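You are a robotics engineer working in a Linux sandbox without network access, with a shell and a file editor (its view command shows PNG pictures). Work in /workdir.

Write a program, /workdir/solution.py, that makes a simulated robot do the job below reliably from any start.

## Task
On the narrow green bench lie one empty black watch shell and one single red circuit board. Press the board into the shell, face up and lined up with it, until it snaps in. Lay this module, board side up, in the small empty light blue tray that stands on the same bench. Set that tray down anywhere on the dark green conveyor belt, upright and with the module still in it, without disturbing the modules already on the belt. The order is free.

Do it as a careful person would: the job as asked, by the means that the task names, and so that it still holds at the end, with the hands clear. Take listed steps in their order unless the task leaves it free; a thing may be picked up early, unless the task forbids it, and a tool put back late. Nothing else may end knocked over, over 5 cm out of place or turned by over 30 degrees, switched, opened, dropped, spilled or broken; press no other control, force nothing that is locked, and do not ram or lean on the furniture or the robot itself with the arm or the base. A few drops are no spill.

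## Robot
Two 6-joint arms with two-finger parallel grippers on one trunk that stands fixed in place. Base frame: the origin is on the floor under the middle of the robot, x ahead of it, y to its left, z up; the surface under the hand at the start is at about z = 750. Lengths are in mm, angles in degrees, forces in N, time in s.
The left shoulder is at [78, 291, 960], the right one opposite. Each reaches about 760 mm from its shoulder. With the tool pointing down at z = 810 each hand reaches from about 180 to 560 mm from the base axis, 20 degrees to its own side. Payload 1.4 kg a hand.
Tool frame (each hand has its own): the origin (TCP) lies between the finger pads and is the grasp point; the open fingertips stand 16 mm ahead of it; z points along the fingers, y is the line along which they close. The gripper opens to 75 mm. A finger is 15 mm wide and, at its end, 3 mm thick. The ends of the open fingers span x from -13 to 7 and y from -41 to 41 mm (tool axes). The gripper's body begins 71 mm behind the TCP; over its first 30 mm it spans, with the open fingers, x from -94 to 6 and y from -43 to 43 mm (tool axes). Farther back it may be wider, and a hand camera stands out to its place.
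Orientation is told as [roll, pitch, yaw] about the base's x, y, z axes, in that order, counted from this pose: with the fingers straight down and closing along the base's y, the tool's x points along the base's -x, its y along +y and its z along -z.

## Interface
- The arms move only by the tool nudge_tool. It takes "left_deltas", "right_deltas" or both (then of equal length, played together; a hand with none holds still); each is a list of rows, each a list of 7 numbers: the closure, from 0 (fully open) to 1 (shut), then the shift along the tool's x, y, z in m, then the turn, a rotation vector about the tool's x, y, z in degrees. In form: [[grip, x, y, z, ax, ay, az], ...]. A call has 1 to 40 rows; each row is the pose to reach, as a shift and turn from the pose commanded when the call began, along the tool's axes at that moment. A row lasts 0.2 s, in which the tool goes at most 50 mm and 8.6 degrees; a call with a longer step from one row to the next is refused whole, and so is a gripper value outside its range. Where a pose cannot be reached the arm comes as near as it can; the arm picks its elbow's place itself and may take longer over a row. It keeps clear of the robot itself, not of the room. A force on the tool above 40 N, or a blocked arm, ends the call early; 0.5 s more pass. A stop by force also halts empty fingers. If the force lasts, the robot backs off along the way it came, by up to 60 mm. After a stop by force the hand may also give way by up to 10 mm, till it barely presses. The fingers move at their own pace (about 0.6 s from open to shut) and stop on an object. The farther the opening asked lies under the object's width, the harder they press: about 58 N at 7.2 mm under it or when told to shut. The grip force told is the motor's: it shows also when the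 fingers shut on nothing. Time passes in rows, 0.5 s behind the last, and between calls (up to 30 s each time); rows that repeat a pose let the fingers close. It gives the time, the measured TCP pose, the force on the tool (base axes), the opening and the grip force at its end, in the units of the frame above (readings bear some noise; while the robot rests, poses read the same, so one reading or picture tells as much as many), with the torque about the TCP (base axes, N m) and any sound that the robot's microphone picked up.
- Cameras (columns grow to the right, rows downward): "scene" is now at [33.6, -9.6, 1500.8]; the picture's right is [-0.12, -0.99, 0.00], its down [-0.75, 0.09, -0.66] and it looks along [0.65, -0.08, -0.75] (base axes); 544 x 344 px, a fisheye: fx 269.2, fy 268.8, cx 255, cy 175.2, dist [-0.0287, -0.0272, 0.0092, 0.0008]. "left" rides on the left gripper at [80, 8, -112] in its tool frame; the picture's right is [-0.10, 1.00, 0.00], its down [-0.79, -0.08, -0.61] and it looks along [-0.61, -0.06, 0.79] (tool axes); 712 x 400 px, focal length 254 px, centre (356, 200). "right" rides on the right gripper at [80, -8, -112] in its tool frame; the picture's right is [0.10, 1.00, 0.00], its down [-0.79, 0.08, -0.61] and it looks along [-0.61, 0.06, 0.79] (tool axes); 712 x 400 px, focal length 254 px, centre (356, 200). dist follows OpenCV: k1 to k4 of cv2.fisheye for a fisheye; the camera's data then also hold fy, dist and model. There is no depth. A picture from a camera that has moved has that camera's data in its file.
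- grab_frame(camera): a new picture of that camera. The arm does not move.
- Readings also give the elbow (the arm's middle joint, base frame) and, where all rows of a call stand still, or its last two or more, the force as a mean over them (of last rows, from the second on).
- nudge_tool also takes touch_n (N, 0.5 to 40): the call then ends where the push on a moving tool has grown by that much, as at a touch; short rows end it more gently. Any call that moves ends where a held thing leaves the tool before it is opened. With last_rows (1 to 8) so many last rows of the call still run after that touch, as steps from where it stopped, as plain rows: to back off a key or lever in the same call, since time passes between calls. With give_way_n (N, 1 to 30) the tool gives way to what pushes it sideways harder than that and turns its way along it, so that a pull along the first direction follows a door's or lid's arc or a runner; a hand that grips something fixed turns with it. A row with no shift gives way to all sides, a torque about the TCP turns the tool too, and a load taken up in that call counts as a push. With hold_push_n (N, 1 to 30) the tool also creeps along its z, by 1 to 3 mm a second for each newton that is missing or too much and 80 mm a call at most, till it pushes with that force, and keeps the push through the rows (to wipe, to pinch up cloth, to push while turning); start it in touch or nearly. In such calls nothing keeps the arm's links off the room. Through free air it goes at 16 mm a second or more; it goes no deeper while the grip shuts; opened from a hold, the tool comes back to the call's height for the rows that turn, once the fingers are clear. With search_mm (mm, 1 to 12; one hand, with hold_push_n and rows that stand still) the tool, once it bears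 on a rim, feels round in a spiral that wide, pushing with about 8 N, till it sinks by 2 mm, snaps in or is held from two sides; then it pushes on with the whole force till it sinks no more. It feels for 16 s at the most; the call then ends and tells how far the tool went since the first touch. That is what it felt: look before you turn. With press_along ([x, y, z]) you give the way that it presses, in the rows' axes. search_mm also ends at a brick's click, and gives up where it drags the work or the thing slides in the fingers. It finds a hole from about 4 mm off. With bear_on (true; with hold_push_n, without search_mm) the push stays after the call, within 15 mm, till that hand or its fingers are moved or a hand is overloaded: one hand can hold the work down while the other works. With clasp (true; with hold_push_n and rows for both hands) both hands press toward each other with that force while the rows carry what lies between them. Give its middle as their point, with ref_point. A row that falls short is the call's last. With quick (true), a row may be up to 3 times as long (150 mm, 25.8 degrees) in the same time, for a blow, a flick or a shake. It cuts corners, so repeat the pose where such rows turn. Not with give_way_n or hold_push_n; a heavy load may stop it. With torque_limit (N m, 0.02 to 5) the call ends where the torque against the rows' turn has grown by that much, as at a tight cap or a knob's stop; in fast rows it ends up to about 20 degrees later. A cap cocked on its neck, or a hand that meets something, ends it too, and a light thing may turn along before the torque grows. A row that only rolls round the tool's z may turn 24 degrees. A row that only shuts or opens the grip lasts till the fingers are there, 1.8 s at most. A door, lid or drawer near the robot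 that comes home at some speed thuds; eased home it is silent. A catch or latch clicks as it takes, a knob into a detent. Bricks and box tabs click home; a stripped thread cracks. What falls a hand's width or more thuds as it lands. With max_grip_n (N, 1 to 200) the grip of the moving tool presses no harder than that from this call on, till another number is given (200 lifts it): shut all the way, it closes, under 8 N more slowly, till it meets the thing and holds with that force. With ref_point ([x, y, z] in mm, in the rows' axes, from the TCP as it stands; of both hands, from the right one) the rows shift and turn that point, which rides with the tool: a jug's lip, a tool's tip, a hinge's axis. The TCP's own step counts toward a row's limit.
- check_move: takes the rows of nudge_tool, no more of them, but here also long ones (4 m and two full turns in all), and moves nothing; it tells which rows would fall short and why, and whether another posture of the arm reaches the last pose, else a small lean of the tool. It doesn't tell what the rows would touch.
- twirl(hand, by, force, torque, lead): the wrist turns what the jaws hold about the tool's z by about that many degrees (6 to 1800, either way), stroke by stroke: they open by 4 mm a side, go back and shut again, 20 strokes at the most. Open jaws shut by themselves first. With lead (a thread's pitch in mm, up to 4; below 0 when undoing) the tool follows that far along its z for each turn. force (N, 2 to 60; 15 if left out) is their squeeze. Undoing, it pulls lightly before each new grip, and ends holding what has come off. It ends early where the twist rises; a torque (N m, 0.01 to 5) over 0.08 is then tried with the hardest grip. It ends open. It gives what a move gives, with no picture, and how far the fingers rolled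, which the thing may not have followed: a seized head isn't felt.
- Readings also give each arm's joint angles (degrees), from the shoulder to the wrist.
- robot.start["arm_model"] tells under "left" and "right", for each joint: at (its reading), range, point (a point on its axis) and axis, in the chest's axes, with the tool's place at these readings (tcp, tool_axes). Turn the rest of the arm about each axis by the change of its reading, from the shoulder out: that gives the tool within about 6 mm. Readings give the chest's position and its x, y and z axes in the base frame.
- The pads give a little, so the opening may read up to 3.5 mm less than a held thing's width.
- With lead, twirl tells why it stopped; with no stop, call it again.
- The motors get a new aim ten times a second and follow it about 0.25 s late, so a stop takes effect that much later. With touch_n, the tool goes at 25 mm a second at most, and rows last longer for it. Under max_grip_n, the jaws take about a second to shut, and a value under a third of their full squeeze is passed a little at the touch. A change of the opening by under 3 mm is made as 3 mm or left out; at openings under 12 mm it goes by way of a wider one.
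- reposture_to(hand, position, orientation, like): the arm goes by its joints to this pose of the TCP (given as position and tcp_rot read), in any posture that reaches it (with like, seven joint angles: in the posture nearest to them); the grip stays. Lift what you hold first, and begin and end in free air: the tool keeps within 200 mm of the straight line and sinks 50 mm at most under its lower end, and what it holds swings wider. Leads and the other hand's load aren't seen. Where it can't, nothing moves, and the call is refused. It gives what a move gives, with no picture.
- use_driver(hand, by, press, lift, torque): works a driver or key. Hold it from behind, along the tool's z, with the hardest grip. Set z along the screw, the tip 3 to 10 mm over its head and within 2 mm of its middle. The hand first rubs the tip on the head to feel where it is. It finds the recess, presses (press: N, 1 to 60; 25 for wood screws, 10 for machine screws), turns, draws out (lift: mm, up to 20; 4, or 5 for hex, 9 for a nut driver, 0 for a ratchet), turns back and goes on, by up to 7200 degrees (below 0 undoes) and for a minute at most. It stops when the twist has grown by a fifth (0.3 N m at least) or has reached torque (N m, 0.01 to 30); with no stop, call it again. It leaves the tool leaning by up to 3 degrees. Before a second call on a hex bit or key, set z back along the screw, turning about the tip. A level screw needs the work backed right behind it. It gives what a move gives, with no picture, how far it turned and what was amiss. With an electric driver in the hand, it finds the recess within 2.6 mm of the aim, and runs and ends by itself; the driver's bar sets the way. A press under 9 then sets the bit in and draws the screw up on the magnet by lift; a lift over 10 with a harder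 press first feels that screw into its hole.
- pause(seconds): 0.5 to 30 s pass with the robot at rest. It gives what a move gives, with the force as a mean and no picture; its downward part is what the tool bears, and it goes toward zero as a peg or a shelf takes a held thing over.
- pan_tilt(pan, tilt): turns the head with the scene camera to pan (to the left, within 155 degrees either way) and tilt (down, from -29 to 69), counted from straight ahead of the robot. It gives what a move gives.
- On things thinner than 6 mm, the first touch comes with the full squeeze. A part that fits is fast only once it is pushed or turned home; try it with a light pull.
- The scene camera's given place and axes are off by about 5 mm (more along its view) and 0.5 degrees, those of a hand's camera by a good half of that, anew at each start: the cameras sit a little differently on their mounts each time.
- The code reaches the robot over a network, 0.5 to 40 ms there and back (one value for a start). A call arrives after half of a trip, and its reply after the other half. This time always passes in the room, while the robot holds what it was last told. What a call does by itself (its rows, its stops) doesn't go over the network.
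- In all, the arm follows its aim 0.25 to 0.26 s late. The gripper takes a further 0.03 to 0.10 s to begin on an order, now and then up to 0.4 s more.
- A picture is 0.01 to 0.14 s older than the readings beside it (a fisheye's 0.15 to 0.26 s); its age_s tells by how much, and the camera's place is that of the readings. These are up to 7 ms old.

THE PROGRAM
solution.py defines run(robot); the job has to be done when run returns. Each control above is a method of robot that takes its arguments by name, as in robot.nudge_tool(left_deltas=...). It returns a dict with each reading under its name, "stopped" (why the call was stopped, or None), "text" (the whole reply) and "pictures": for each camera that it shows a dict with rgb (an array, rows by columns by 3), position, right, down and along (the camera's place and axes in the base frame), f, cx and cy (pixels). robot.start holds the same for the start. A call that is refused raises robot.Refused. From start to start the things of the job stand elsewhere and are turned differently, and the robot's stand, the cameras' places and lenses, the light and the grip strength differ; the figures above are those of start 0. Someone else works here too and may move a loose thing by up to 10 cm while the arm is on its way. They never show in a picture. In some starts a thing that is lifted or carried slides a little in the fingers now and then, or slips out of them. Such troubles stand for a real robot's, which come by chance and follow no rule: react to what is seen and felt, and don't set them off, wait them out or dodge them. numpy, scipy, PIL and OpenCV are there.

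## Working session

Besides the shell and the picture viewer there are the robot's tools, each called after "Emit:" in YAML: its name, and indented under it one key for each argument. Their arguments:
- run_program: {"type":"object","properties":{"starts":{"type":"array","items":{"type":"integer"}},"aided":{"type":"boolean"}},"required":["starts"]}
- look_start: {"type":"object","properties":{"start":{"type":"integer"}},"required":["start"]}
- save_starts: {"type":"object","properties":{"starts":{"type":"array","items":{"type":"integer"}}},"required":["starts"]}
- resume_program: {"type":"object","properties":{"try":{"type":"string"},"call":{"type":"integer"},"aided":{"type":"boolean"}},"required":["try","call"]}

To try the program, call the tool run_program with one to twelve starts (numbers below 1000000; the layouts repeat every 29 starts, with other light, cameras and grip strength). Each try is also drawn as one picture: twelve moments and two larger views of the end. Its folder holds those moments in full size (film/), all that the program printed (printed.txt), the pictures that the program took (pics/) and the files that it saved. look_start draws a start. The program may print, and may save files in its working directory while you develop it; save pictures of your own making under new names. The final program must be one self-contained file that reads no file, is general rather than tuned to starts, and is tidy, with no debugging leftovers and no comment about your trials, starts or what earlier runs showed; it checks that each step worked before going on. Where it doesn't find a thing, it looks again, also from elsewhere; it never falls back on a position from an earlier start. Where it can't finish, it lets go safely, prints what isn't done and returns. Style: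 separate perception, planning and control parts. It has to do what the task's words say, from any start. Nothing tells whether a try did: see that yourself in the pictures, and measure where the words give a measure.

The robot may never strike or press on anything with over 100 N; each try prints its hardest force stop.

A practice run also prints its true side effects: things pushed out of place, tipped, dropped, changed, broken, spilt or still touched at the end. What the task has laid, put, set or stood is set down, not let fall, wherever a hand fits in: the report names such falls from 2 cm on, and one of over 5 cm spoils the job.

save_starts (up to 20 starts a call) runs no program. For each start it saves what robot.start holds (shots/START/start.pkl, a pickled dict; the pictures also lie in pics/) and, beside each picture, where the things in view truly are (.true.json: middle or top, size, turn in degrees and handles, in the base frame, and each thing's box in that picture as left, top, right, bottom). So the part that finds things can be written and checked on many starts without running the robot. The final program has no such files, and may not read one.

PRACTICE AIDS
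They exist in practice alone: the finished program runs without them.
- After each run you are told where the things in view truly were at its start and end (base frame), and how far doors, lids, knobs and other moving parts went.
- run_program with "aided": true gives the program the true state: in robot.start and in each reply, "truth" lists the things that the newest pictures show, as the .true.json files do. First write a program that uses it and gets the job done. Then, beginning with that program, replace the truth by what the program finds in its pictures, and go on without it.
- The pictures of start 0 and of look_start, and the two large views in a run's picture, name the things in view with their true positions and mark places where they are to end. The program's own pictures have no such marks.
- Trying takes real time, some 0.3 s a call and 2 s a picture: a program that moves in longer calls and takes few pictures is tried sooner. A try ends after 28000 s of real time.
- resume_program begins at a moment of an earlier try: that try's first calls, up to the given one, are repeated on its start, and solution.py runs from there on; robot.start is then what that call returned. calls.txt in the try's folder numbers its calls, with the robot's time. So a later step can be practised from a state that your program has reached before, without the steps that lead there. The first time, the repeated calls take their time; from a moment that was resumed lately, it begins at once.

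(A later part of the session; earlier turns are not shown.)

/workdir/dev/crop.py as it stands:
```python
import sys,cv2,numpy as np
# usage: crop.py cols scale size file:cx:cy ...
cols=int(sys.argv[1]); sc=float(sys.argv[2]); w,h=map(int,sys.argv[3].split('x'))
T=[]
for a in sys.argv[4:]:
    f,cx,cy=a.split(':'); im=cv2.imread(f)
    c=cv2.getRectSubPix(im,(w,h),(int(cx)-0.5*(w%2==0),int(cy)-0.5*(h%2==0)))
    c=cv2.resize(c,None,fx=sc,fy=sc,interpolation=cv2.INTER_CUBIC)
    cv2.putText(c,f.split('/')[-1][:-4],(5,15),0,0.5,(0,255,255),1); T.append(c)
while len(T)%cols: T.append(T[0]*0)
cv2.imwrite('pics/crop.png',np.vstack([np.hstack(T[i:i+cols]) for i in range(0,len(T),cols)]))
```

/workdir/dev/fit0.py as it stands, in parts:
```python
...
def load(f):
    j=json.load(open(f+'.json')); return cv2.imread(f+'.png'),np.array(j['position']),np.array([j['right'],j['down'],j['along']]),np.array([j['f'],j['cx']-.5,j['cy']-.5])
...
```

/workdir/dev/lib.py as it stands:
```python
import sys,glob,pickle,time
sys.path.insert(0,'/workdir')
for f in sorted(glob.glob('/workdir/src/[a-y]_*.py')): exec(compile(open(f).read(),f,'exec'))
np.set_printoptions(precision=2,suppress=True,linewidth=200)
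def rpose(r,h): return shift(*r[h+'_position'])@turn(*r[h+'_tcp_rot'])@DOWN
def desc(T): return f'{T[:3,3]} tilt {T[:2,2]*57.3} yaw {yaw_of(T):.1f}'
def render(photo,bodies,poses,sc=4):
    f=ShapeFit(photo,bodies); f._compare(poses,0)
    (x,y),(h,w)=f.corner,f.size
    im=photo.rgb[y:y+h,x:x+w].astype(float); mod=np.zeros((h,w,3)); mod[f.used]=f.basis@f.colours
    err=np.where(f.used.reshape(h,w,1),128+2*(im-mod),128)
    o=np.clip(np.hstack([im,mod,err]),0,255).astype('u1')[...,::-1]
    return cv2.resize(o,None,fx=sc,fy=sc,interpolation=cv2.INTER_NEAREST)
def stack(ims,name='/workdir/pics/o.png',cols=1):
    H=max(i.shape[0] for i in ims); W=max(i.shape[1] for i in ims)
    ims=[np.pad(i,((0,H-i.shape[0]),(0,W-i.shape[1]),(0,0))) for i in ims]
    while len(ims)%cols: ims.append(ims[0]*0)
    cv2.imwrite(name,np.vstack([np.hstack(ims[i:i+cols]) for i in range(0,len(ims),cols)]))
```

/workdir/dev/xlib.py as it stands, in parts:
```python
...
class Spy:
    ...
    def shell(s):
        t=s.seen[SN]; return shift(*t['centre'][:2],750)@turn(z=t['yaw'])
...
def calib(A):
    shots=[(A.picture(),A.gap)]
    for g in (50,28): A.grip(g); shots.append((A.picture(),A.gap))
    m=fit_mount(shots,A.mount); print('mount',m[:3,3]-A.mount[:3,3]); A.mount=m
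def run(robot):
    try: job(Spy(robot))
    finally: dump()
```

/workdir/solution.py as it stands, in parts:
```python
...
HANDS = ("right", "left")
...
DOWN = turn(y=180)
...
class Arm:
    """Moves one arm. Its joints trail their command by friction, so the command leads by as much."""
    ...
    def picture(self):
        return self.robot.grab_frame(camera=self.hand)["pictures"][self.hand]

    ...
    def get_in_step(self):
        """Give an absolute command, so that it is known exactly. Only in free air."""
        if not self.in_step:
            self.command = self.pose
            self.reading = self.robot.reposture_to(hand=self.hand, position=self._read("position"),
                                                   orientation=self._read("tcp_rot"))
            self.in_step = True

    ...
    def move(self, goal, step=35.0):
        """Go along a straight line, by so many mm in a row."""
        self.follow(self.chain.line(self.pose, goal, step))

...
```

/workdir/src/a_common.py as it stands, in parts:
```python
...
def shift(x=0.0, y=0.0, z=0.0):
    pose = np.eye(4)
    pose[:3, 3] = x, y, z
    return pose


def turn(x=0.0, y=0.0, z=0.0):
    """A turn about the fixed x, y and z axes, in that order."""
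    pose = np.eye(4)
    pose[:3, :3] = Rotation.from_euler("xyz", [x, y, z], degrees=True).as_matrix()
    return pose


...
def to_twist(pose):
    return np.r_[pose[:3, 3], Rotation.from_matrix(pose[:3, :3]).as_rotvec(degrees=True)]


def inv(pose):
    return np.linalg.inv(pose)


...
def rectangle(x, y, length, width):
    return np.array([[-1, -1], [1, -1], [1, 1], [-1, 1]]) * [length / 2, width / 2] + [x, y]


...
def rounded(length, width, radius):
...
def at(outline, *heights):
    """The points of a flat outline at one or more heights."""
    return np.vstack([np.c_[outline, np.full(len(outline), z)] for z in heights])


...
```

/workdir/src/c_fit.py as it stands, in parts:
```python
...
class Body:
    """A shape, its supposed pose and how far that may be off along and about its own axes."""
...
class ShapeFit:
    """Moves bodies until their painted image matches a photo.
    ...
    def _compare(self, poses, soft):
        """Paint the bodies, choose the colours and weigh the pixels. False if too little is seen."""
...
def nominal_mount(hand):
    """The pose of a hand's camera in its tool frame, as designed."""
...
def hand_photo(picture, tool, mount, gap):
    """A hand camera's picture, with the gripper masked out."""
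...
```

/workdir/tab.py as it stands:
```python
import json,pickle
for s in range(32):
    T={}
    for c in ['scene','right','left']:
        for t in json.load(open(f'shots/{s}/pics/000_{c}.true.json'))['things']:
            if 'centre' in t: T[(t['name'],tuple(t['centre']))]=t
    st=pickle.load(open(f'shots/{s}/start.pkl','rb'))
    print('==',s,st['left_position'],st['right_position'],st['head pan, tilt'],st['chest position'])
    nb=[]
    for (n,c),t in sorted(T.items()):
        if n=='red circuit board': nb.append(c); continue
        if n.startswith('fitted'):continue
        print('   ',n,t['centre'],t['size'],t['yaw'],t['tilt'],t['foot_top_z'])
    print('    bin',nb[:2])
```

Emit:
run_program:
  starts: [26]
  aided: true

```text
start 26: the program ran to its end; ended at 155 s after 202 calls; force stops 0; side effects: none; picture: runs/013_start26/film.png
truly, at the start (base frame, mm): wet-glued watch module middle [371.0, -42.0, 755.0], turned 22.0 degrees; small light blue tray top [382.0, 251.0, 754.0], turned 50.0 degrees; small light blue tray middle [382.0, 251.0, 774.0], turned 50.0 degrees; green conveyor belt middle [715.0, 0.0, 711.0], turned 90.0 degrees; wet-glued red circuit board middle [413.0, -127.0, 754.0], turned 90.0 degrees; red circuit board middle [324.0, -386.0, 792.0], turned 118.0 degrees; red circuit board middle [285.0, -389.0, 786.0], turned 68.0 degrees; red circuit board middle [293.0, -378.0, 779.0], turned 26.0 degrees; red circuit board middle [360.0, -397.0, 786.0], turned 84.0 degrees; red circuit board middle [382.0, -396.0, 782.0], turned 158.0 degrees; red circuit board middle [279.0, -404.0, 794.0], turned -158.0 degrees; red circuit board middle [305.0, -420.0, 789.0], turned 23.0 degrees; red circuit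 board middle [302.0, -412.0, 783.0], turned -45.0 degrees; red circuit board middle [303.0, -426.0, 786.0], turned -60.0 degrees; red circuit board middle [399.0, -412.0, 801.0], turned 38.0 degrees; red circuit board middle [387.0, -418.0, 785.0], turned -24.0 degrees
truly, at the end (base frame, mm): wet-glued watch module middle [369.0, -45.0, 755.0], turned 23.0 degrees; small light blue tray top [382.0, 251.0, 754.0], turned 50.0 degrees; small light blue tray middle [382.0, 251.0, 774.0], turned 50.0 degrees; green conveyor belt middle [715.0, 0.0, 711.0], turned 90.0 degrees; wet-glued red circuit board middle [378.0, -33.0, 757.0], turned 23.0 degrees; black tweezers middle [350.0, 550.0, 755.0], turned 90.0 degrees; fitted red circuit board middle [601.0, -207.0, 758.0], turned 125.0 degrees; black watch module middle [603.0, -223.0, 751.0], turned 125.0 degrees; fitted red circuit board middle [619.0, 223.0, 752.0], turned -94.0 degrees; black watch module middle [628.0, 237.0, 751.0], turned -94.0 degrees; red circuit board middle [483.0, -429.0, 790.0], turned 45.0 degrees; red circuit board middle [358.0, -444.0, 789.0], turned -180.0 degrees; red circuit board middle [482.0, -425.0, 797.0], turned 31.0 degrees; red circuit board middle [404.0, -440.0, 802.0], turned -41.0 degrees; red circuit board middle [485.0, -429.0, 787.0], turned -33.0 degrees; small blue board tray middle [379.0, -468.0, 777.0], turned 84.0 degrees
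2 -10.65   0.12  -0.11  -0.25] [-0.1  1.2  5.5] [(' board', [377.0, -32.0, 758.0], 23.0, 0), ('module', [368.0, -44.0, 755.0], 22.0, 0)]
tip 10 [ 3.21 -0.78 -9.74  0.12 -0.11 -0.25] [-2.  -0.6 10.8] [(' board', [377.0, -31.0, 758.0], 23.0, 0), ('module', [368.0, -44.0, 755.0], 22.0, 0)]
   !! 178 nudge_tool ['heard: snap']
tip 15 [ 2.97 -0.4  -7.95 -0.28 -0.11 -0.15] [-3.4 -2.1 14. ] [(' board', [377.0, -32.0, 757.0], 22.0, 0), ('module', [368.0, -44.0, 755.0], 22.0, 0)]
tip 20 [ 2.88 -0.43 -7.65 -0.48  0.1  -0.05] [-5.1 -3.8 17.9] [(' board', [377.0, -31.0, 757.0], 22.0, 0), ('module', [368.0, -43.0, 755.0], 22.0, 0)]
tip 25 [ 2.8  -0.24 -7.45 -0.68  0.4   0.04] [-4.5 -4.4 23.7] [(' board', [378.0, -31.0, 757.0], 22.0, 0), ('module', [368.0, -43.0, 755.0], 22.0, 0)]
tip 30 [ 2.64  0.14 -7.16 -1.08  0.7   0.03] [-2.7 -3.5 28.5] [(' board', [378.0, -31.0, 757.0], 22.0, 0), ('module', [368.0, -43.0, 755.0], 22.0, 0)]
t: 143.0
left_position: [181.7, 480.6, 949.6]
left_tcp_rot: [0.0, -0.2, 29.9]
left_force: [-1.2, -0.4, -0.4]
left_mean force: [-0.08, -0.28, -0.08]
left_ft_torque: [0.03, -0.02, 0.02]
left_finger_gap: 75.0
left_grasp_force: 0.0
left_joint angles: [-51.7, -2.8, 0.0, 114.2, 68.4, 90.0, -21.8]
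left_elbow: [64.2, 306.0, 1224.0]
right_position: [369.8, -48.2, 771.5]
right_tcp_rot: [-1.0, 0.1, 24.5]
right_force: [-2.7, -3.5, 28.5]
right_mean force: [-4.24, -3.88, 27.54]
right_ft_torque: [0.07, 0.12, -0.04]
right_finger_gap: 0.0
right_grasp_force: 44.6
right_joint angles: [38.1, 49.7, 0.0, 82.3, 48.4, 91.0, 13.6]
right_elbow: [233.9, -163.8, 1131.0]
right joints allow a turn about the tool's z of: [100.0, -130.0]
chest position: [-0.3, -0.1, 960.0]
chest axes: [[1.0, 0.0, 0.0004], [0.0, 1.0, 0.0], [-0.0004, 0.0, 1.0]]
head pan, tilt: [22.4, 68.8]
up 0 [0.  0.1 0.2] [-0.6 -1.  25.7]
up 1 [0.2 0.3 0.4] [ 0.9  1.  20.9]
up 2 [0.6 0.  0.6] [ 1.6 -0.3 18.8]
up 3 [0.4 0.4 0.8] [ 2.9  1.8 15.9]
up 4 [0.4 0.2 1.3] [ 3.4  2.8 11.9]
up 5 [0.7 0.  1.5] [3.1 2.6 8.5]
up 6 [0.4 0.5 1.8] [6.3 4.3 5.4]
up 7 [0.5 0.1 1.7] [0.2 0.1 3.1]
up 8 [-0.6 -1.9  2.3] [ 2.8  1.7 -0.5]
up 9 [-4.4 -5.1  5.8] [ 1.8  1.1 -1.7]
up 10 [-5.8 -5.9 14.3] [-3.1 -2.4 -1.1]
up 11 [-5.6 -6.4 21.5] [ 0.1 -0.7 -2.1]
post rel [-1.32 -0.37  7.52  0.06  2.67  0.48] 0.28 [(' board', [378.0, -33.0, 757.0], 23.0, 0), ('module', [369.0, -45.0, 755.0], 23.0, 0)]
post rel [ 0.04 -0.07  4.67  0.94  1.53 -0.07] 0.35 [(' board', [378.0, -33.0, 757.0], 23.0, 0), ('module', [369.0, -45.0, 755.0], 23.0, 0)]
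```

```bash
cd /workdir; cat $(ls -d runs/* | tail -1)/printed.txt | sed 's/S \[.*yaw [-0-9.]*//; s/(. board., //; s/(.module., //' | grep -v '^left_\|^right_\|^chest' | cut -c1-200
```

```text
mount [2.81 0.31 3.5 ]
board [ 424.33 -144.52  752.47] tilt [ 1.77 -0.28] yaw 92.3 0.38 tool err [ -4.29   3.   -39.75   1.18  -1.89   2.36] [-4.2 -2.6  0.3] [[413.0, -127.0, 754.0], 90.0, 2), [371.0, -42.0, 755.0], 22.0, 0
  h 14 err [-0.19 -0.02 -0.69  0.2  -0.06  0.29]
board [ 425.58 -144.49  753.73] tilt [1.34 0.31] yaw 92.1 0.36 tool err [ -0.13   1.14 -13.78  -0.11  -0.71   0.11] [-1.   1.1  0.1] [[413.0, -127.0, 754.0], 90.0, 2), [371.0, -42.0, 755.0], 22.0, 0)]
  h 2.5 err [-0.87  0.46 -0.91 -0.1  -0.11 -0.08]
board [ 424.37 -143.64  771.37] tilt [2.06 0.63] yaw 92.4 0.3761256422140727 tool err [ 1.01 -0.19 -3.56  0.36  0.01  0.04] [[412.0, -128.0, 771.0], 90.0, 2), [371.0, -42.0, 755.0], 22.0, 0)]
   rel [33.38  5.5  37.7   0.24 -1.47 -2.49] 0.16  [1.8 2.5 1.3] [[410.0, -14.0, 788.0], 19.0, 2), [371.0, -42.0, 755.0], 22.0, 0)]
try (1.2, 0)
   rel [-2.79 -2.91 28.14 -0.05  0.9  -1.18] 0.28  [ 3.9  2.8 -1.8] [[380.0, -34.0, 777.0], 21.0, 2), [371.0, -42.0, 755.0], 22.0, 0)]
   rel [ 1.55  0.06 21.46  0.26  0.38  0.46] 0.41  [-2.6 -2.7  1. ] [[382.0, -30.0, 772.0], 22.0, 2), [371.0, -42.0, 755.0], 22.0, 0)]
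   rel [ 1.75  0.81 18.06  0.64  0.53  0.5 ] 0.36  [-5.7 -3.4  1. ] [[382.0, -29.0, 770.0], 23.0, 2), [371.0, -42.0, 755.0], 22.0, 0)]
   rel [ 2.36 -0.82 16.41  0.32  0.6   0.37] 0.37  [-4.6 -3.4  1.7] [[383.0, -30.0, 767.0], 23.0, 1), [371.0, -42.0, 755.0], 22.0, 0)]
   rel [ 0.24 -1.82 16.    0.35  0.99 -0.05] 0.37  [-4.9 -3.2  2.2] [[381.0, -30.0, 765.0], 22.0, 1), [371.0, -42.0, 755.0], 22.0, 0)]
   rel [-0.52 -1.25 13.83  0.15  1.1  -0.61] 0.25  [-5.5 -3.3  1.3] [[381.0, -31.0, 763.0], 22.0, 1), [371.0, -42.0, 755.0], 22.0, 0)]
   rel [ 2.2   0.03 11.63  0.76  0.57  0.25] 0.27  [-2.5 -2.   3. ] [[382.0, -29.0, 762.0], 23.0, 1), [371.0, -42.0, 755.0], 22.0, 0)]
   rel [ 2.31  0.14 11.12  0.83  0.68  0.32] 0.28  [-0.2 -0.5  2.7] [[382.0, -29.0, 762.0], 23.0, 1), [371.0, -42.0, 755.0], 22.0, 0)]
   rel [ 2.24  0.17 11.38  0.95  0.66  0.45] 0.28  [4.  2.  3.2] [[382.0, -29.0, 762.0], 23.0, 1), [371.0, -42.0, 755.0], 22.0, 0)]
try (-1.2, 0)
   rel [ 0.26  1.98 38.05  0.18  0.14  0.17] 0.25  [ 1.1  1.  -1. ] [[380.0, -28.0, 788.0], 23.0, 1), [371.0, -42.0, 755.0], 22.0, 0)]
   rel [-0.97  1.53 21.76  0.1  -0.49 -0.25] 0.27  [-0.7 -0.3  1.3] [[380.0, -29.0, 773.0], 22.0, 2), [371.0, -42.0, 755.0], 22.0, 0)]
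   rel [-2.15 -0.83 19.58 -0.58 -0.38  0.03] 0.2  [1.3 0.9 0.8] [[379.0, -32.0, 769.0], 22.0, 1), [371.0, -42.0, 755.0], 22.0, 0)]
   rel [-1.92 -1.22 18.98 -0.57 -0.42 -0.21] 0.27  [-3.  -1.7  2.3] [[380.0, -31.0, 768.0], 22.0, 2), [371.0, -42.0, 755.0], 22.0, 0)]
   rel [-2.27 -1.57 15.92 -0.19 -0.28 -0.17] 0.22  [-2.7 -3.   1.1] [[379.0, -32.0, 765.0], 22.0, 1), [371.0, -42.0, 755.0], 22.0, 0)]
   rel [-0.34 -0.65 13.41  0.22 -0.52  0.01] 0.25  [-0.8 -0.6  1.5] [[380.0, -30.0, 764.0], 22.0, 2), [371.0, -42.0, 755.0], 22.0, 0)]
   rel [-0.01 -0.51 11.38  0.15 -0.78  0.13] 0.22  [-0.2 -0.1  1.5] [[381.0, -30.0, 762.0], 22.0, 2), [371.0, -42.0, 755.0], 22.0, 0)]
   rel [ 0.38  0.19  7.43  0.49 -0.27  0.21] 0.26  [-2.6 -1.4  1.4] [[379.0, -30.0, 760.0], 22.0, 2), [370.0, -42.0, 755.0], 22.0, 0)]
   rel [ 0.   -0.05  5.51  0.61  0.52  0.32] 0.25  [-0.6 -0.6  2.2] [[379.0, -31.0, 759.0], 22.0, 1), [370.0, -42.0, 755.0], 22.0, 1)]
try (0, 1.2)
   rel [ 2.4   1.62 36.61 -0.15  0.44 -0.68] 0.32  [ 1.5  0.7 -2. ] [[379.0, -30.0, 787.0], 22.0, 2), [368.0, -44.0, 755.0], 22.0, 0)]
   rel [ 2.76  1.81 27.54  0.02 -0.63 -0.08] 0.28  [ 3.4  2.6 -0.5] [[379.0, -29.0, 779.0], 23.0, 3), [368.0, -44.0, 755.0], 22.0, 0)]
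   rel [-2.28  0.67 22.04  0.05  0.22  0.77] 0.19  [-4.4 -3.6 -1.1] [[375.0, -32.0, 773.0], 23.0, 2), [368.0, -44.0, 755.0], 22.0, 0)]
   rel [-2.26  0.72 22.47 -0.29 -0.12  0.83] 0.18  [-1.5 -1.7  0.6] [[375.0, -32.0, 773.0], 23.0, 2), [368.0, -44.0, 755.0], 22.0, 0)]
   rel [ 1.5   2.15 22.64 -0.08 -1.22 -0.07] 0.25  [2.8 2.  0.6] [[378.0, -29.0, 774.0], 22.0, 3), [368.0, -44.0, 755.0], 22.0, 0)]
   rel [ 2.22  2.03 21.13 -0.13 -1.66 -0.08] 0.28  [ 2.9  0.9 -0.3] [[379.0, -29.0, 772.0], 22.0, 3), [368.0, -44.0, 755.0], 22.0, 0)]
   rel [-1.16  1.29 20.5  -0.09 -1.15  0.42] 0.22  [-2.9 -2.1  1.1] [[377.0, -31.0, 771.0], 22.0, 3), [368.0, -44.0, 755.0], 22.0, 0)]
   rel [-0.32  1.7  20.8   0.02 -1.4  -0.05] 0.26  [-4.  -2.8  1. ] [[377.0, -30.0, 771.0], 22.0, 3), [368.0, -44.0, 755.0], 22.0, 0)]
   rel [ 1.27  1.73 19.64  0.3  -1.81  0.  ] 0.31  [-1.2 -1.1  1. ] [[378.0, -30.0, 771.0], 22.0, 3), [368.0, -44.0, 755.0], 22.0, 0)]
try (0, -1.2)
   rel [ 0.59  1.78 37.54  0.01 -0.23 -0.37] 0.21  [0.9 1.3 0. ] [[378.0, -30.0, 787.0], 22.0, 2), [368.0, -44.0, 755.0], 22.0, 0)]
   rel [-1.6  -4.02 18.33 -0.39 -0.01  0.01] 0.18  [-1.   0.5  1.7] [[378.0, -36.0, 769.0], 22.0, 1), [368.0, -44.0, 755.0], 22.0, 0)]
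   rel [-1.2  -3.8  14.71 -0.14 -0.08 -0.03] 0.16  [-3.  -1.5  1.4] [[378.0, -35.0, 765.0], 22.0, 1), [368.0, -44.0, 755.0], 22.0, 0)]
   rel [-0.58 -2.38 12.17  0.48 -0.42  0.18] 0.18  [-3.2 -0.8  0.3] [[378.0, -34.0, 763.0], 23.0, 1), [368.0, -44.0, 755.0], 22.0, 0)]
   rel [-0.15 -1.93 11.65  0.75 -0.35  0.16] 0.21  [-2.5 -0.9  2.3] [[378.0, -33.0, 763.0], 23.0, 1), [368.0, -44.0, 755.0], 22.0, 0)]
   rel [-0.16 -1.94 11.72  0.92 -0.24  0.13] 0.18  [-1.4 -0.9  2.5] [[378.0, -33.0, 763.0], 23.0, 1), [368.0, -44.0, 755.0], 22.0, 0)]
   rel [-0.18 -1.95 11.78  0.94 -0.07  0.15] 0.22  [1.7 0.9 3.1] [[378.0, -33.0, 763.0], 23.0, 1), [368.0, -44.0, 755.0], 22.0, 0)]
   rel [-0.2  -1.94 11.79  0.75  0.09  0.11] 0.21  [-1.1 -0.8  4.6] [[378.0, -33.0, 762.0], 23.0, 1), [368.0, -44.0, 755.0], 22.0, 0)]
   rel [-0.2  -1.92 11.55  0.43  0.47  0.18] 0.21  [-2.   0.4  4.8] [[378.0, -33.0, 762.0], 23.0, 1), [368.0, -44.0, 755.0], 22.0, 0)]
try (0.6, 0)
   rel [ 1.4  -1.44 36.44 -0.07  0.26 -0.61] 0.35  [ 0.6 -0.6 -2.7] [[380.0, -32.0, 786.0], 22.0, 1), [368.0, -44.0, 755.0], 22.0, 0)]
   rel [ 0.6   1.25 21.86 -0.17 -0.19  0.23] 0.37  [-0.3 -0.8  0.2] [[378.0, -31.0, 772.0], 23.0, 1), [368.0, -44.0, 755.0], 22.0, 0)]
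   rel [ 0.7   0.9  18.12 -0.31 -0.61  0.78] 0.35  [0.6 0.4 1.8] [[378.0, -31.0, 770.0], 23.0, 1), [368.0, -44.0, 755.0], 22.0, 0)]
   rel [-0.96 -1.77 16.49 -0.83 -0.05  0.17] 0.24  [-3.2 -2.8  1. ] [[378.0, -33.0, 767.0], 23.0, 1), [368.0, -44.0, 755.0], 22.0, 0)]
   rel [ 0.43 -1.55 14.38 -0.68 -0.23  0.03] 0.28  [-0.1 -0.4  1.4] [[379.0, -32.0, 764.0], 23.0, 1), [368.0, -44.0, 755.0], 22.0, 0)]
   rel [ 1.22 -0.74 13.23 -0.55 -0.37 -0.27] 0.27  [-0.4 -1.1  0.8] [[379.0, -31.0, 764.0], 23.0, 1), [368.0, -44.0, 755.0], 22.0, 0)]
   rel [ 0.73  0.72 10.74  0.06  0.05  0.46] 0.24  [ 0.2 -0.6  2.7] [[378.0, -31.0, 762.0], 23.0, 1), [368.0, -44.0, 755.0], 22.0, 0)]
   rel [ 0.8   0.76 10.36  0.22  0.09  0.61] 0.23  [0.7 0.5 3.7] [[378.0, -31.0, 762.0], 23.0, 1), [368.0, -44.0, 755.0], 22.0, 0)]
   rel [ 0.88  0.73 10.22  0.24 -0.05  0.21] 0.23  [5.2 4.4 2.6] [[378.0, -31.0, 762.0], 22.0, 1), [368.0, -44.0, 755.0], 22.0, 0)]
try (-0.6, 0)
   rel [ 0.92  1.26 36.72 -0.22 -0.18 -0.99] 0.25  [ 2.8  2.5 -1.6] [[378.0, -30.0, 787.0], 22.0, 1), [368.0, -44.0, 755.0], 22.0, 0)]
   rel [ 0.68  0.04 21.73 -0.07 -0.41  0.22] 0.39  [-0.9  1.5  2.1] [[378.0, -32.0, 774.0], 23.0, 1), [368.0, -44.0, 755.0], 22.0, 0)]
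   rel [-1.37 -1.06 20.37 -0.18  0.07  0.67] 0.29  [-0.6 -0.3  1.8] [[377.0, -33.0, 771.0], 23.0, 1), [368.0, -44.0, 755.0], 22.0, 0)]
   rel [-1.43 -0.99 18.98 -0.02  0.25  0.22] 0.26  [-0.4 -1.2  0.9] [[377.0, -33.0, 769.0], 23.0, 1), [368.0, -44.0, 755.0], 22.0, 0)]
   rel [-1.47 -0.2  15.11  0.41  0.34  0.33] 0.24  [-1.4 -0.4  2.1] [[376.0, -32.0, 766.0], 23.0, 1), [368.0, -44.0, 755.0], 22.0, 0)]
   rel [-0.68  0.03 12.92  0.61  0.23  0.27] 0.21  [-1.5 -1.6  1.1] [[377.0, -32.0, 764.0], 22.0, 1), [368.0, -44.0, 755.0], 22.0, 0)]
   rel [-0.69  0.06 11.42  0.67  0.16  0.09] 0.23  [-1.5 -1.4  0.1] [[377.0, -32.0, 763.0], 22.0, 1), [368.0, -44.0, 755.0], 22.0, 0)]
   rel [ 0.07  0.29  8.62  0.75  0.2  -0.05] 0.21  [-1.6 -0.2  1.5] [[377.0, -31.0, 761.0], 22.0, 1), [368.0, -44.0, 755.0], 22.0, 0)]
   rel [-0.09  0.18  6.52  0.46  0.45 -0.29] 0.23  [-3.  -3.1  1.8] [[377.0, -32.0, 759.0], 22.0, 1), [368.0, -44.0, 755.0], 22.0, 0)]
try (0, 0)
   rel [ 1.2  -0.25 37.02  0.29  0.47 -0.9 ] 0.25  [ 0.  -0.1 -2.4] [[378.0, -32.0, 788.0], 22.0, 1), [368.0, -44.0, 755.0], 22.0, 0)]
   rel [ 0.22 -1.04 22.82  0.12 -0.02  0.09] 0.35  [0.6 0.3 0.9] [[378.0, -33.0, 774.0], 23.0, 2), [368.0, -44.0, 755.0], 22.0, 0)]
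   rel [-1.   -0.3  19.57  0.33  0.21  0.52] 0.24  [-1.6 -2.2  0.8] [[376.0, -32.0, 771.0], 23.0, 1), [368.0, -44.0, 755.0], 22.0, 0)]
   rel [-0.33 -0.31 16.44  0.52 -0.21  0.73] 0.31  [1.7 1.8 1.8] [[377.0, -32.0, 768.0], 23.0, 2), [368.0, -44.0, 755.0], 22.0, 0)]
   rel [-1.07 -1.42 16.02 -0.13 -0.07 -0.01] 0.24  [-6.  -5.7  1.6] [[377.0, -33.0, 766.0], 22.0, 2), [368.0, -44.0, 755.0], 22.0, 0)]
   rel [ 0.42 -0.43 12.53  0.14 -0.71  0.1 ] 0.25  [-3.9 -3.9  2.3] [[378.0, -32.0, 764.0], 22.0, 2), [368.0, -44.0, 755.0], 22.0, 0)]
   rel [ 0.76 -0.12 11.62  0.22 -0.98  0.18] 0.26  [-0.8 -0.9  1.2] [[378.0, -31.0, 763.0], 22.0, 2), [368.0, -44.0, 755.0], 22.0, 0)]
   rel [ 0.7  -0.14  9.    0.2  -1.3  -0.03] 0.22  [0.2 0.7 0.7] [[378.0, -31.0, 761.0], 22.0, 2), [368.0, -44.0, 755.0], 22.0, 0)]
   rel [ 0.05  0.08  6.35  0.05 -0.76 -0.31] 0.22  [-1.2 -0.6  2.4] [[377.0, -32.0, 759.0], 22.0, 2), [368.0, -44.0, 755.0], 22.0, 1)]
   rel [ 0.06  0.14  5.58  0.07 -0.25 -0.3 ] 0.23  [-1.  -1.3  1.9] [[377.0, -32.0, 759.0], 22.0, 2), [368.0, -44.0, 755.0], 22.0, 1)]
   rel [ 0.08  0.16  5.52  0.11  0.03 -0.25] 0.25  [-1.3 -1.6  2.8] [[377.0, -32.0, 759.0], 22.0, 2), [368.0, -44.0, 755.0], 22.0, 1)]
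   rel [-0.01  0.11  5.62  0.19  0.71 -0.11] 0.26  [-3.2 -2.   3.7] [[377.0, -32.0, 759.0], 22.0, 2), [368.0, -44.0, 755.0], 22.0, 1)]
   rel [0.01 0.25 5.07 0.6  1.42 0.13] 0.21  [-2.8 -1.9  4.5] [[377.0, -32.0, 758.0], 22.0, 1), [368.0, -44.0, 755.0], 22.0, 1)]
in rel [0.   0.21 4.84 0.67 2.06 0.15] 0.44 [[377.0, -32.0, 758.0], 22.0, 1), [368.0, -44.0, 755.0], 22.0, 1)]
rel rel [0.03 0.11 5.47 0.62 2.27 0.06] 0.44 [[377.0, -32.0, 758.0], 23.0, 0), [368.0, -44.0, 755.0], 22.0, 0)]
up rel [-0.01  0.16  5.55  1.29  2.23  0.17] 0.36 [[377.0, -32.0, 758.0], 23.0, 0), [368.0, -44.0, 755.0], 22.0, 0)]
pre rel [-0.16 -0.    5.31 -0.01  3.55  0.37] 0.33 [[377.0, -32.0, 758.0], 23.0, 0), [368.0, -44.0, 755.0], 22.0, 0)]
pre rel [-1.8  -0.11  7.47 -0.24  8.01  0.65] 0.36 [[377.0, -32.0, 758.0], 23.0, 0), [368.0, -44.0, 755.0], 22.0, 0)]
tip 5 [  3.61  -0.52 -10.65   0.12  -0.11  -0.25] [-0.1  1.2  5.5] [[377.0, -32.0, 758.0], 23.0, 0), [368.0, -44.0, 755.0], 22.0, 0)]
tip 10 [ 3.21 -0.78 -9.74  0.12 -0.11 -0.25] [-2.  -0.6 10.8] [[377.0, -31.0, 758.0], 23.0, 0), [368.0, -44.0, 755.0], 22.0, 0)]
   !! 178 nudge_tool ['heard: snap']
tip 15 [ 2.97 -0.4  -7.95 -0.28 -0.11 -0.15] [-3.4 -2.1 14. ] [[377.0, -32.0, 757.0], 22.0, 0), [368.0, -44.0, 755.0], 22.0, 0)]
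tip 20 [ 2.88 -0.43 -7.65 -0.48  0.1  -0.05] [-5.1 -3.8 17.9] [[377.0, -31.0, 757.0], 22.0, 0), [368.0, -43.0, 755.0], 22.0, 0)]
tip 25 [ 2.8  -0.24 -7.45 -0.68  0.4   0.04] [-4.5 -4.4 23.7] [[378.0, -31.0, 757.0], 22.0, 0), [368.0, -43.0, 755.0], 22.0, 0)]
tip 30 [ 2.64  0.14 -7.16 -1.08  0.7   0.03] [-2.7 -3.5 28.5] [[378.0, -31.0, 757.0], 22.0, 0), [368.0, -43.0, 755.0], 22.0, 0)]
t: 143.0
right joints allow a turn about the tool's z of: [100.0, -130.0]
head pan, tilt: [22.4, 68.8]
up 0 [0.  0.1 0.2] [-0.6 -1.  25.7]
up 1 [0.2 0.3 0.4] [ 0.9  1.  20.9]
up 2 [0.6 0.  0.6] [ 1.6 -0.3 18.8]
up 3 [0.4 0.4 0.8] [ 2.9  1.8 15.9]
up 4 [0.4 0.2 1.3] [ 3.4  2.8 11.9]
up 5 [0.7 0.  1.5] [3.1 2.6 8.5]
up 6 [0.4 0.5 1.8] [6.3 4.3 5.4]
up 7 [0.5 0.1 1.7] [0.2 0.1 3.1]
up 8 [-0.6 -1.9  2.3] [ 2.8  1.7 -0.5]
up 9 [-4.4 -5.1  5.8] [ 1.8  1.1 -1.7]
up 10 [-5.8 -5.9 14.3] [-3.1 -2.4 -1.1]
up 11 [-5.6 -6.4 21.5] [ 0.1 -0.7 -2.1]
post rel [-1.32 -0.37  7.52  0.06  2.67  0.48] 0.28 [[378.0, -33.0, 757.0], 23.0, 0), [369.0, -45.0, 755.0], 23.0, 0)]
post rel [ 0.04 -0.07  4.67  0.94  1.53 -0.07] 0.35 [[378.0, -33.0, 757.0], 23.0, 0), [369.0, -45.0, 755.0], 23.0, 0)]
```

```bash
cd /workdir
python3 tab.py | grep -v 'bin\|belt' | awk '/==/{printf "\n%s ",$2} /tray/&&/light/{printf "| tray %s%s%s ",$5,$6,$11} /wet-glued watch/{printf "| shell %s%s%s ",$4,$5,$10} /wet-glued red/{printf "| board %s%s%s ",$5,$6,$11}' | head -31; python3 - <<'E'
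import json,glob
for s in range(32):
  for c in ('left','right'):
    for t in json.load(open(f'/workdir/shots/{s}/pics/000_{c}.true.json'))['things']:
        if 'light blue' in t['name'] and 'centre' in t and s<14: print(s,c,t.get('box'),t['yaw'])
print(t)
E
```

```text
0 | tray [294.0,184.0,165.0 | board [362.0,-127.0,90.0 | shell [258.0,-46.0,126.0 
1 | tray [341.0,160.0,-172.0 | board [412.0,-127.0,90.0 | shell [283.0,-3.0,-101.0 
2 | tray [381.0,60.0,-100.0 | board [412.0,-127.0,90.0 | shell [314.0,-89.0,-4.0 
3 | tray [400.0,25.0,144.0 | shell [471.0,-196.0,157.0 
4 | tray [359.0,113.0,43.0 | board [413.0,-127.0,90.0 | shell [363.0,-24.0,12.0 
5 | tray [321.0,50.0,99.0 | board [362.0,-127.0,90.0 | shell [303.0,-119.0,-121.0 
6 | tray [336.0,160.0,99.0 | board [363.0,-177.0,90.0 | shell [381.0,-60.0,163.0 
7 | tray [309.0,-18.0,102.0 | board [362.0,-277.0,90.0 | shell [316.0,-192.0,-156.0 
8 | tray [410.0,177.0,-110.0 | board [412.0,-127.0,90.0 | shell [324.0,-47.0,143.0 
9 | tray [370.0,152.0,65.0 | board [412.0,-177.0,90.0 | shell [404.0,-81.0,-118.0 
10 | tray [377.0,95.0,154.0 | board [412.0,-127.0,90.0 | shell [329.0,-41.0,40.0 
11 | tray [397.0,188.0,-40.0 | board [412.0,-127.0,90.0 | shell [364.0,-52.0,149.0 
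12 | tray [300.0,101.0,-80.0 | board [362.0,-127.0,90.0 | shell [349.0,-36.0,-165.0 
13 | tray [439.0,213.0,100.0 | board [412.0,-127.0,90.0 | shell [355.0,-113.0,-92.0 
14 | tray [371.0,214.0,69.0 | shell [478.0,-65.0,-14.0 
15 | tray [415.0,105.0,162.0 | board [413.0,-127.0,90.0 | shell [384.0,-34.0,-65.0 
16 | tray [409.0,246.0,63.0 | board [413.0,-127.0,90.0 | shell [469.0,-11.0,116.0 
17 | tray [344.0,224.0,16.0 | board [412.0,-127.0,90.0 | shell [296.0,-30.0,-2.0 
18 | tray [297.0,176.0,77.0 | board [362.0,-177.0,90.0 | shell [307.0,-202.0,109.0 
19 | tray [419.0,184.0,98.0 | board [412.0,-77.0,90.0 | shell [457.0,51.0,-99.0 
20 | tray [336.0,157.0,104.0 | board [362.0,-127.0,90.0 | shell [278.0,-5.0,-144.0 
21 | tray [346.0,104.0,-76.0 | board [412.0,-177.0,90.0 | shell [283.0,-88.0,-173.0 
22 | tray [373.0,301.0,78.0 | board [413.0,-77.0,90.0 | shell [291.0,53.0,108.0 
23 | tray [341.0,37.0,83.0 | board [413.0,-127.0,90.0 | shell [459.0,-64.0,174.0 
24 | tray [431.0,156.0,-91.0 | shell [385.0,-45.0,17.0 
25 | tray [386.0,74.0,-154.0 | board [412.0,-127.0,90.0 | shell [324.0,-103.0,-73.0 
26 | tray [382.0,251.0,50.0 | board [413.0,-127.0,90.0 | shell [371.0,-42.0,22.0 
27 | tray [347.0,170.0,-22.0 | board [362.0,-177.0,90.0 | shell [422.0,-107.0,133.0 
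28 | tray [346.0,194.0,96.0 | board [362.0,-177.0,90.0 | shell [413.0,-73.0,8.0 
29 | tray [294.0,184.0,165.0 | board [362.0,-127.0,90.0 | shell [258.0,-46.0,126.0 
0 left [337, 0, 478, 165] 165.0
0 right [519, 7, 712, 176] 165.0
1 left [333, 18, 453, 193] -172.0
1 right [514, 92, 688, 225] -172.0
2 left [230, 115, 387, 207] -100.0
2 right [422, 105, 579, 205] -100.0
3 left [220, 86, 360, 231] 144.0
3 right [586, 172, 712, 266] 144.0
4 left [308, 85, 447, 209] 43.0
4 right [430, 107, 547, 227] 43.0
5 left [185, 22, 382, 173] 99.0
5 right [436, 50, 632, 173] 99.0
6 left [298, 36, 476, 175] 99.0
6 right [543, 124, 712, 213] 99.0
7 left [229, 59, 404, 187] 102.0
7 right [480, 30, 688, 169] 102.0
8 left [279, 84, 442, 199] -110.0
8 right [464, 128, 605, 228] -110.0
9 left [342, 105, 481, 195] 65.0
9 right [550, 55, 712, 198] 65.0
10 left [301, 60, 435, 212] 154.0
10 right [491, 43, 686, 207] 154.0
11 left [333, 81, 492, 229] -40.0
11 right [512, 118, 687, 245] -40.0
12 left [223, 6, 417, 162] -80.0
12 right [485, 63, 698, 169] -80.0
13 left [304, 112, 460, 223] 100.0
13 right [478, 158, 615, 226] 100.0
{'name': 'red circuit board', 'centre': [302.0, -412.0, 783.0], 'size': [56.0, 41.0, 6.0], 'yaw': -45.0, 'tilt': 14, 'foot_top_z': [773.0, 794.0], 'box': [83, 21, 155, 47]}
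```

```bash
cd /workdir; python3 dev/crop.py 3 2.2 230x200 shots/0/pics/000_left.png:408:90 shots/5/pics/000_left.png:283:100 shots/7/pics/000_right.png:584:100 shots/10/pics/000_right.png:588:125 shots/12/pics/000_left.png:320:100 shots/3/pics/000_left.png:290:150; python3 -c "
import json
for t in json.load(open('/workdir/shots/0/pics/000_scene.true.json'))['things']:
    if 'circuit' not in t['name']: print(t)"
```

```text
{'name': 'wet-glued watch module', 'centre': [258.0, -46.0, 755.0], 'size': [39.0, 33.0, 9.0], 'yaw': 126.0, 'tilt': 0, 'foot_top_z': [750.0, 759.0], 'box': [251, 280, 268, 295]}
{'name': 'small light blue tray', 'top': [294.0, 184.0, 754.0], 'size': [140.0, 76.0], 'yaw': 165.0}
{'name': 'small light blue tray', 'centre': [294.0, 184.0, 774.0], 'size': [176.0, 112.0, 48.0], 'yaw': 165.0, 'tilt': 0, 'foot_top_z': [750.0, 798.0], 'box': [146, 245, 205, 311]}
{'name': 'green conveyor belt', 'centre': [666.0, 0.0, 711.0], 'size': [3600.0, 353.0, 70.0], 'yaw': 90.0, 'tilt': 0, 'foot_top_z': [676.0, 746.0], 'box': [-31, 141, 519, 235]}
{'name': 'black watch module', 'centre': [578.0, 236.0, 751.0], 'size': [39.0, 33.0, 9.0], 'yaw': -94.0, 'tilt': 0, 'foot_top_z': [746.0, 755.0]}
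{'name': 'black watch module', 'centre': [553.0, -223.0, 751.0], 'size': [39.0, 33.0, 9.0], 'yaw': 125.0, 'tilt': 0, 'foot_top_z': [746.0, 755.0]}
```

View /workdir/pics/crop.png

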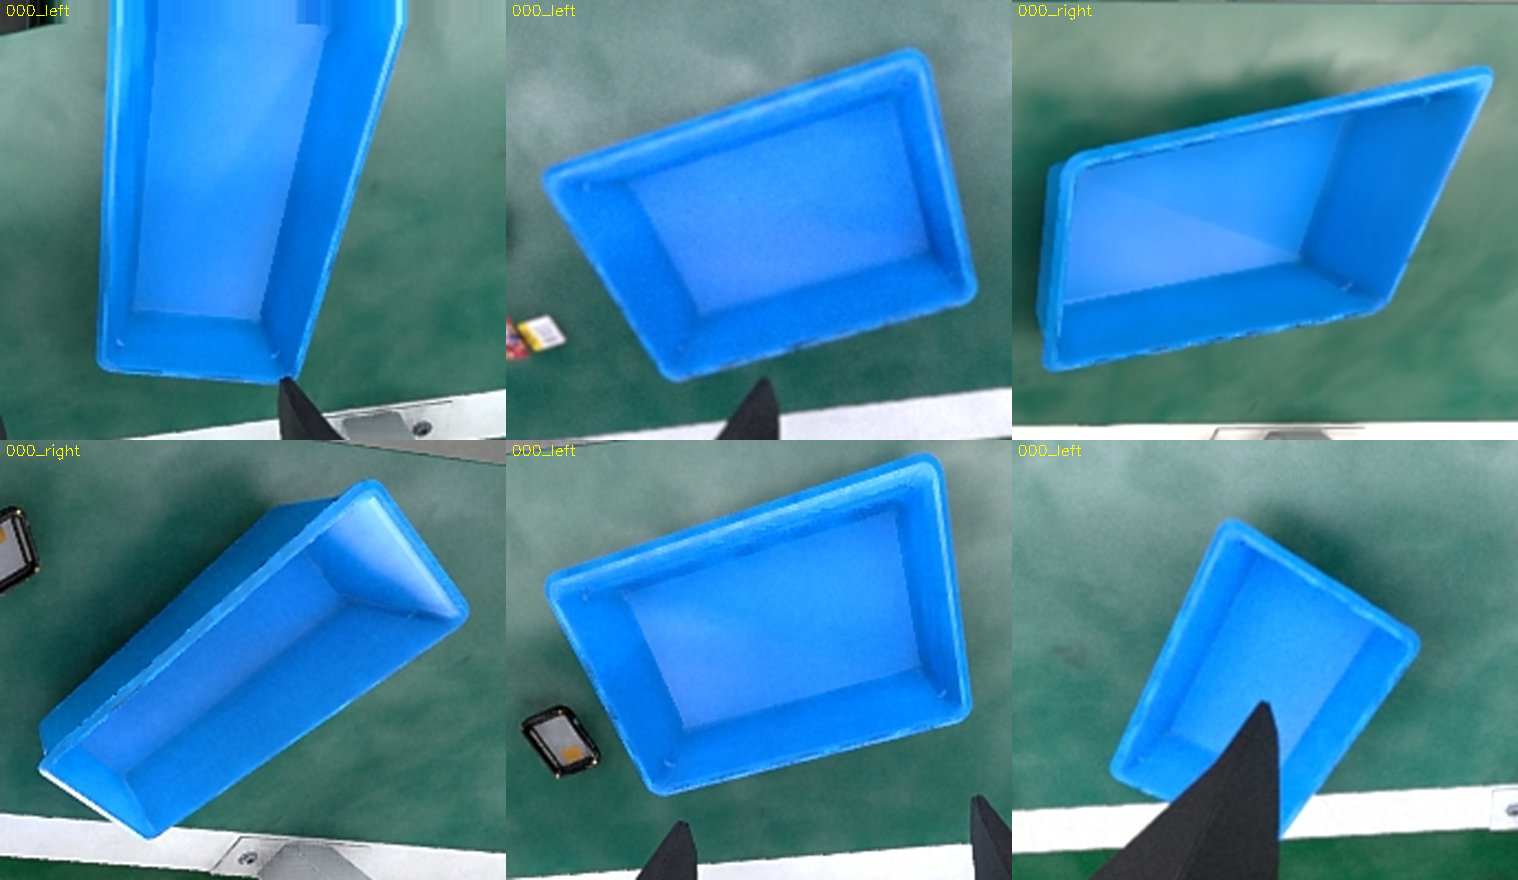

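```bash
cd /workdir; cat > dev/t5.py <<'E'
exec(open('/workdir/dev/lib.py').read())
import json
def tray_shape(bl=160,bw=96,lip=4,r=7,fl=156,fw=92,rim=5):
    top=rounded(176,112,r); op=rounded(176-2*rim,112-2*rim,max(r-rim,1))
    return [('outer',np.vstack([at(rounded(bl,bw,3),0),at(rounded(176-2*rim+3,112-2*rim+3,3),46)]),''),('lip',at(top,48-lip,47.5),''),('inner',at(op,48),'window'),('floor',at(rectangle(0,0,fl,fw),4),'inside')]
V=[]
for s,c in ((5,'left'),(7,'right'),(10,'right'),(12,'left'),(7,'left'),(5,'right'),(12,'right'),(1,'right')):
    st=pickle.load(open(f'shots/{s}/start.pkl','rb'))
    t=[t for t in json.load(open(f'shots/{s}/pics/000_{c}.true.json'))['things'] if 'light blue' in t['name'] and 'centre' in t][0]
    ph=hand_photo(st['pictures'][c],rpose(st,c),nominal_mount(c),75)
    T=shift(*t['centre'][:2],750)@turn(z=t['yaw'])
    m=ShapeFit(ph,[Body(tray_shape(),T)]).run((8,8,6,6,4,4,2,2,1,1,0,0)); print(s,c,to_twist(inv(T)@m.pose),m.misfit); V.append([ph,m.pose])
    print('   ',{k:v.round() for k,v in m.colour.items()})
P=dict(bl=160,bw=96,lip=4,r=7,fl=156,fw=92,rim=5)
def cost(P):
    t=0
    for ph,T in V:
        f=ShapeFit(ph,[Body(tray_shape(**P),T)]); f._compare([T],0); t+=f.misfit
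    return t
for it in range(4):
    for k in P:
        c={d:cost({**P,k:P[k]+d}) for d in (-4,-2,-1,0,1,2,4) if P[k]+d>0}; P[k]+=min(c,key=c.get)
    for v in V: v[1]=ShapeFit(v[0],[Body(tray_shape(**P),v[1])]).run((2,1,0,0)).pose
    print(P,cost(P))
stack([render(ph,[Body(tray_shape(**P),T)],[T],1) for ph,T in V],cols=2)
E
python3 dev/t5.py
```

```text
5 left [-22.14   7.08   4.89   2.43   2.6    0.28] 0.274872049012667
    {'floor': array([ 40., 142., 252.]), 'inner': array([  3., 121., 242.]), 'lip': array([ 49., 155., 248.]), 'outer': array([-28., -33., -19.])}
7 right [ 2.19 15.65 -3.77 -2.23  1.26  5.1 ] 0.34959940214856156
    {'floor': array([ 50., 152., 250.]), 'inner': array([  3., 117., 218.]), 'lip': array([ 32., 153., 240.]), 'outer': array([16., 77., 88.])}
10 right [  4.73 -10.05 -18.14   0.09  -1.65  -0.13] 0.4715408211512694
    {'floor': array([ 24., 121., 225.]), 'inner': array([ 12., 123., 225.]), 'lip': array([ 47., 158., 247.]), 'outer': array([  3.,  86., 148.])}
12 left [ 6.25 -1.72 -0.5  -1.44  0.02 -0.74] 0.3175282151428448
    {'floor': array([ 34., 144., 251.]), 'inner': array([  3., 127., 246.]), 'lip': array([ 44., 161., 249.]), 'outer': array([ -6., -16.,  -4.])}
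7 left [12.21  3.52 -6.13  3.86 -1.92 -0.26] 0.2602269422629083
    {'floor': array([ 35., 161., 253.]), 'inner': array([  4., 138., 249.]), 'lip': array([ 38., 169., 252.]), 'outer': array([ 30.,  96., 109.])}
5 right [-0.52 13.3   2.01 -0.37  0.96  3.79] 0.3151650123311383
    {'floor': array([ 61., 161., 254.]), 'inner': array([  3., 127., 251.]), 'lip': array([ 43., 166., 251.]), 'outer': array([14., 67., 87.])}
12 right [-6.46  3.59 -5.61 -0.59  0.83 -1.95] 0.3124518757531071
    {'floor': array([ 40., 140., 245.]), 'inner': array([  4., 116., 227.]), 'lip': array([ 41., 150., 241.]), 'outer': array([  6.,  79., 128.])}
1 right [-26.49  -6.4    4.81  -8.53   2.37  -1.28] 0.49673848886534516
    {'floor': array([ 36., 134., 221.]), 'inner': array([  7., 125., 213.]), 'lip': array([ 27., 155., 228.]), 'outer': array([17., 62., 59.])}
{'bl': 156, 'bw': 92, 'lip': 5, 'r': 9, 'fl': 152, 'fw': 88, 'rim': 6} 2.603609029900494
{'bl': 152, 'bw': 88, 'lip': 5, 'r': 8, 'fl': 148, 'fw': 84, 'rim': 6} 2.452995515618734
{'bl': 150, 'bw': 86, 'lip': 5, 'r': 8, 'fl': 144, 'fw': 80, 'rim': 6} 2.324655708206196
{'bl': 149, 'bw': 85, 'lip': 5, 'r': 8, 'fl': 140, 'fw': 76, 'rim': 6} 2.2160061976792056
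```

View /workdir/pics/o.png

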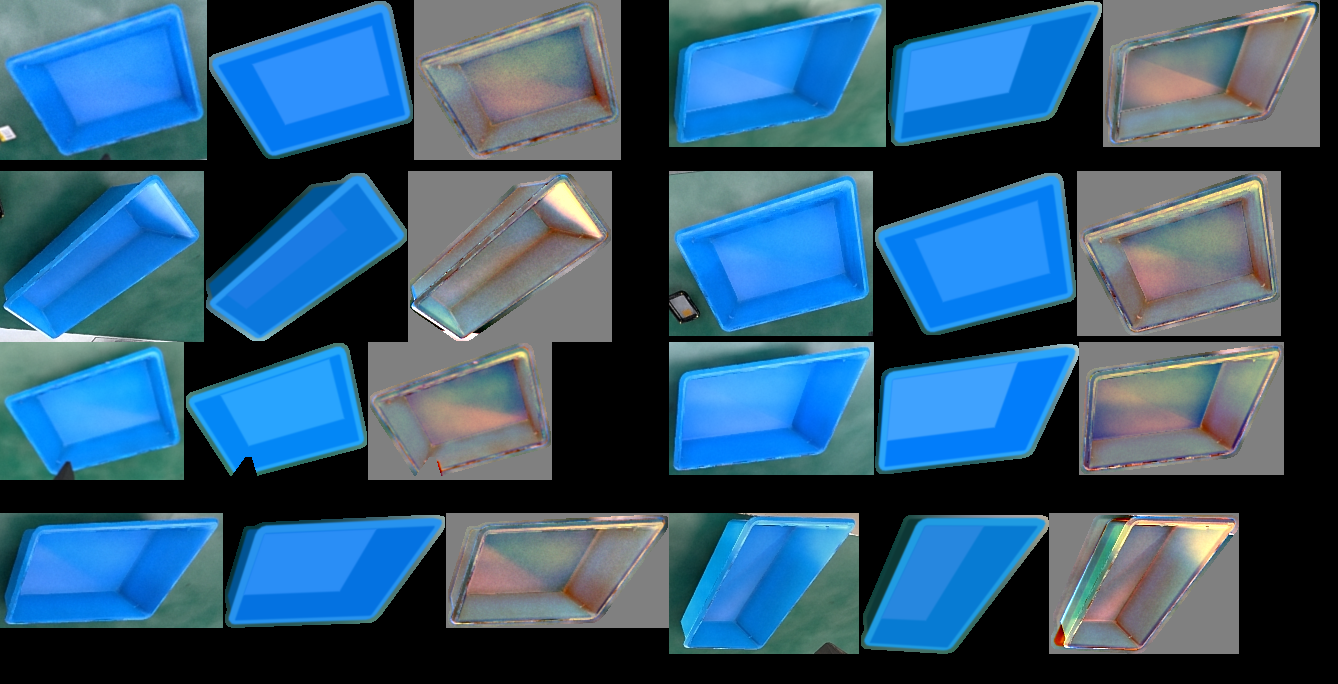

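```bash
cd /workdir
cat > dev/e6.py <<'E'
def job(robot):
    arms={h:Arm(robot,h) for h in HANDS}
    for h,side in (('right',-1),('left',1)):
        A=arms[h]; A.get_in_step(); A.move(shift(200,side*460,960)@turn(z=side*30)@DOWN,42)
    robot.pan_tilt(pan=0,tilt=58); robot.tag='scene'; robot.grab_frame(camera='scene')
    A=arms['right']; robot.tag='cal'; calib(A); 
    S=robot.shell(); x=min(S[0,3]+30,370)
    A.move(shift(x,-250,900)@DOWN,42);A.move(shift(x,S[1,3],850)@DOWN,42); robot.tag='look'; A.picture()
E
cat src/[a-y]_*.py dev/xlib.py dev/e6.py > solution.py
```

```text
(no output)
```

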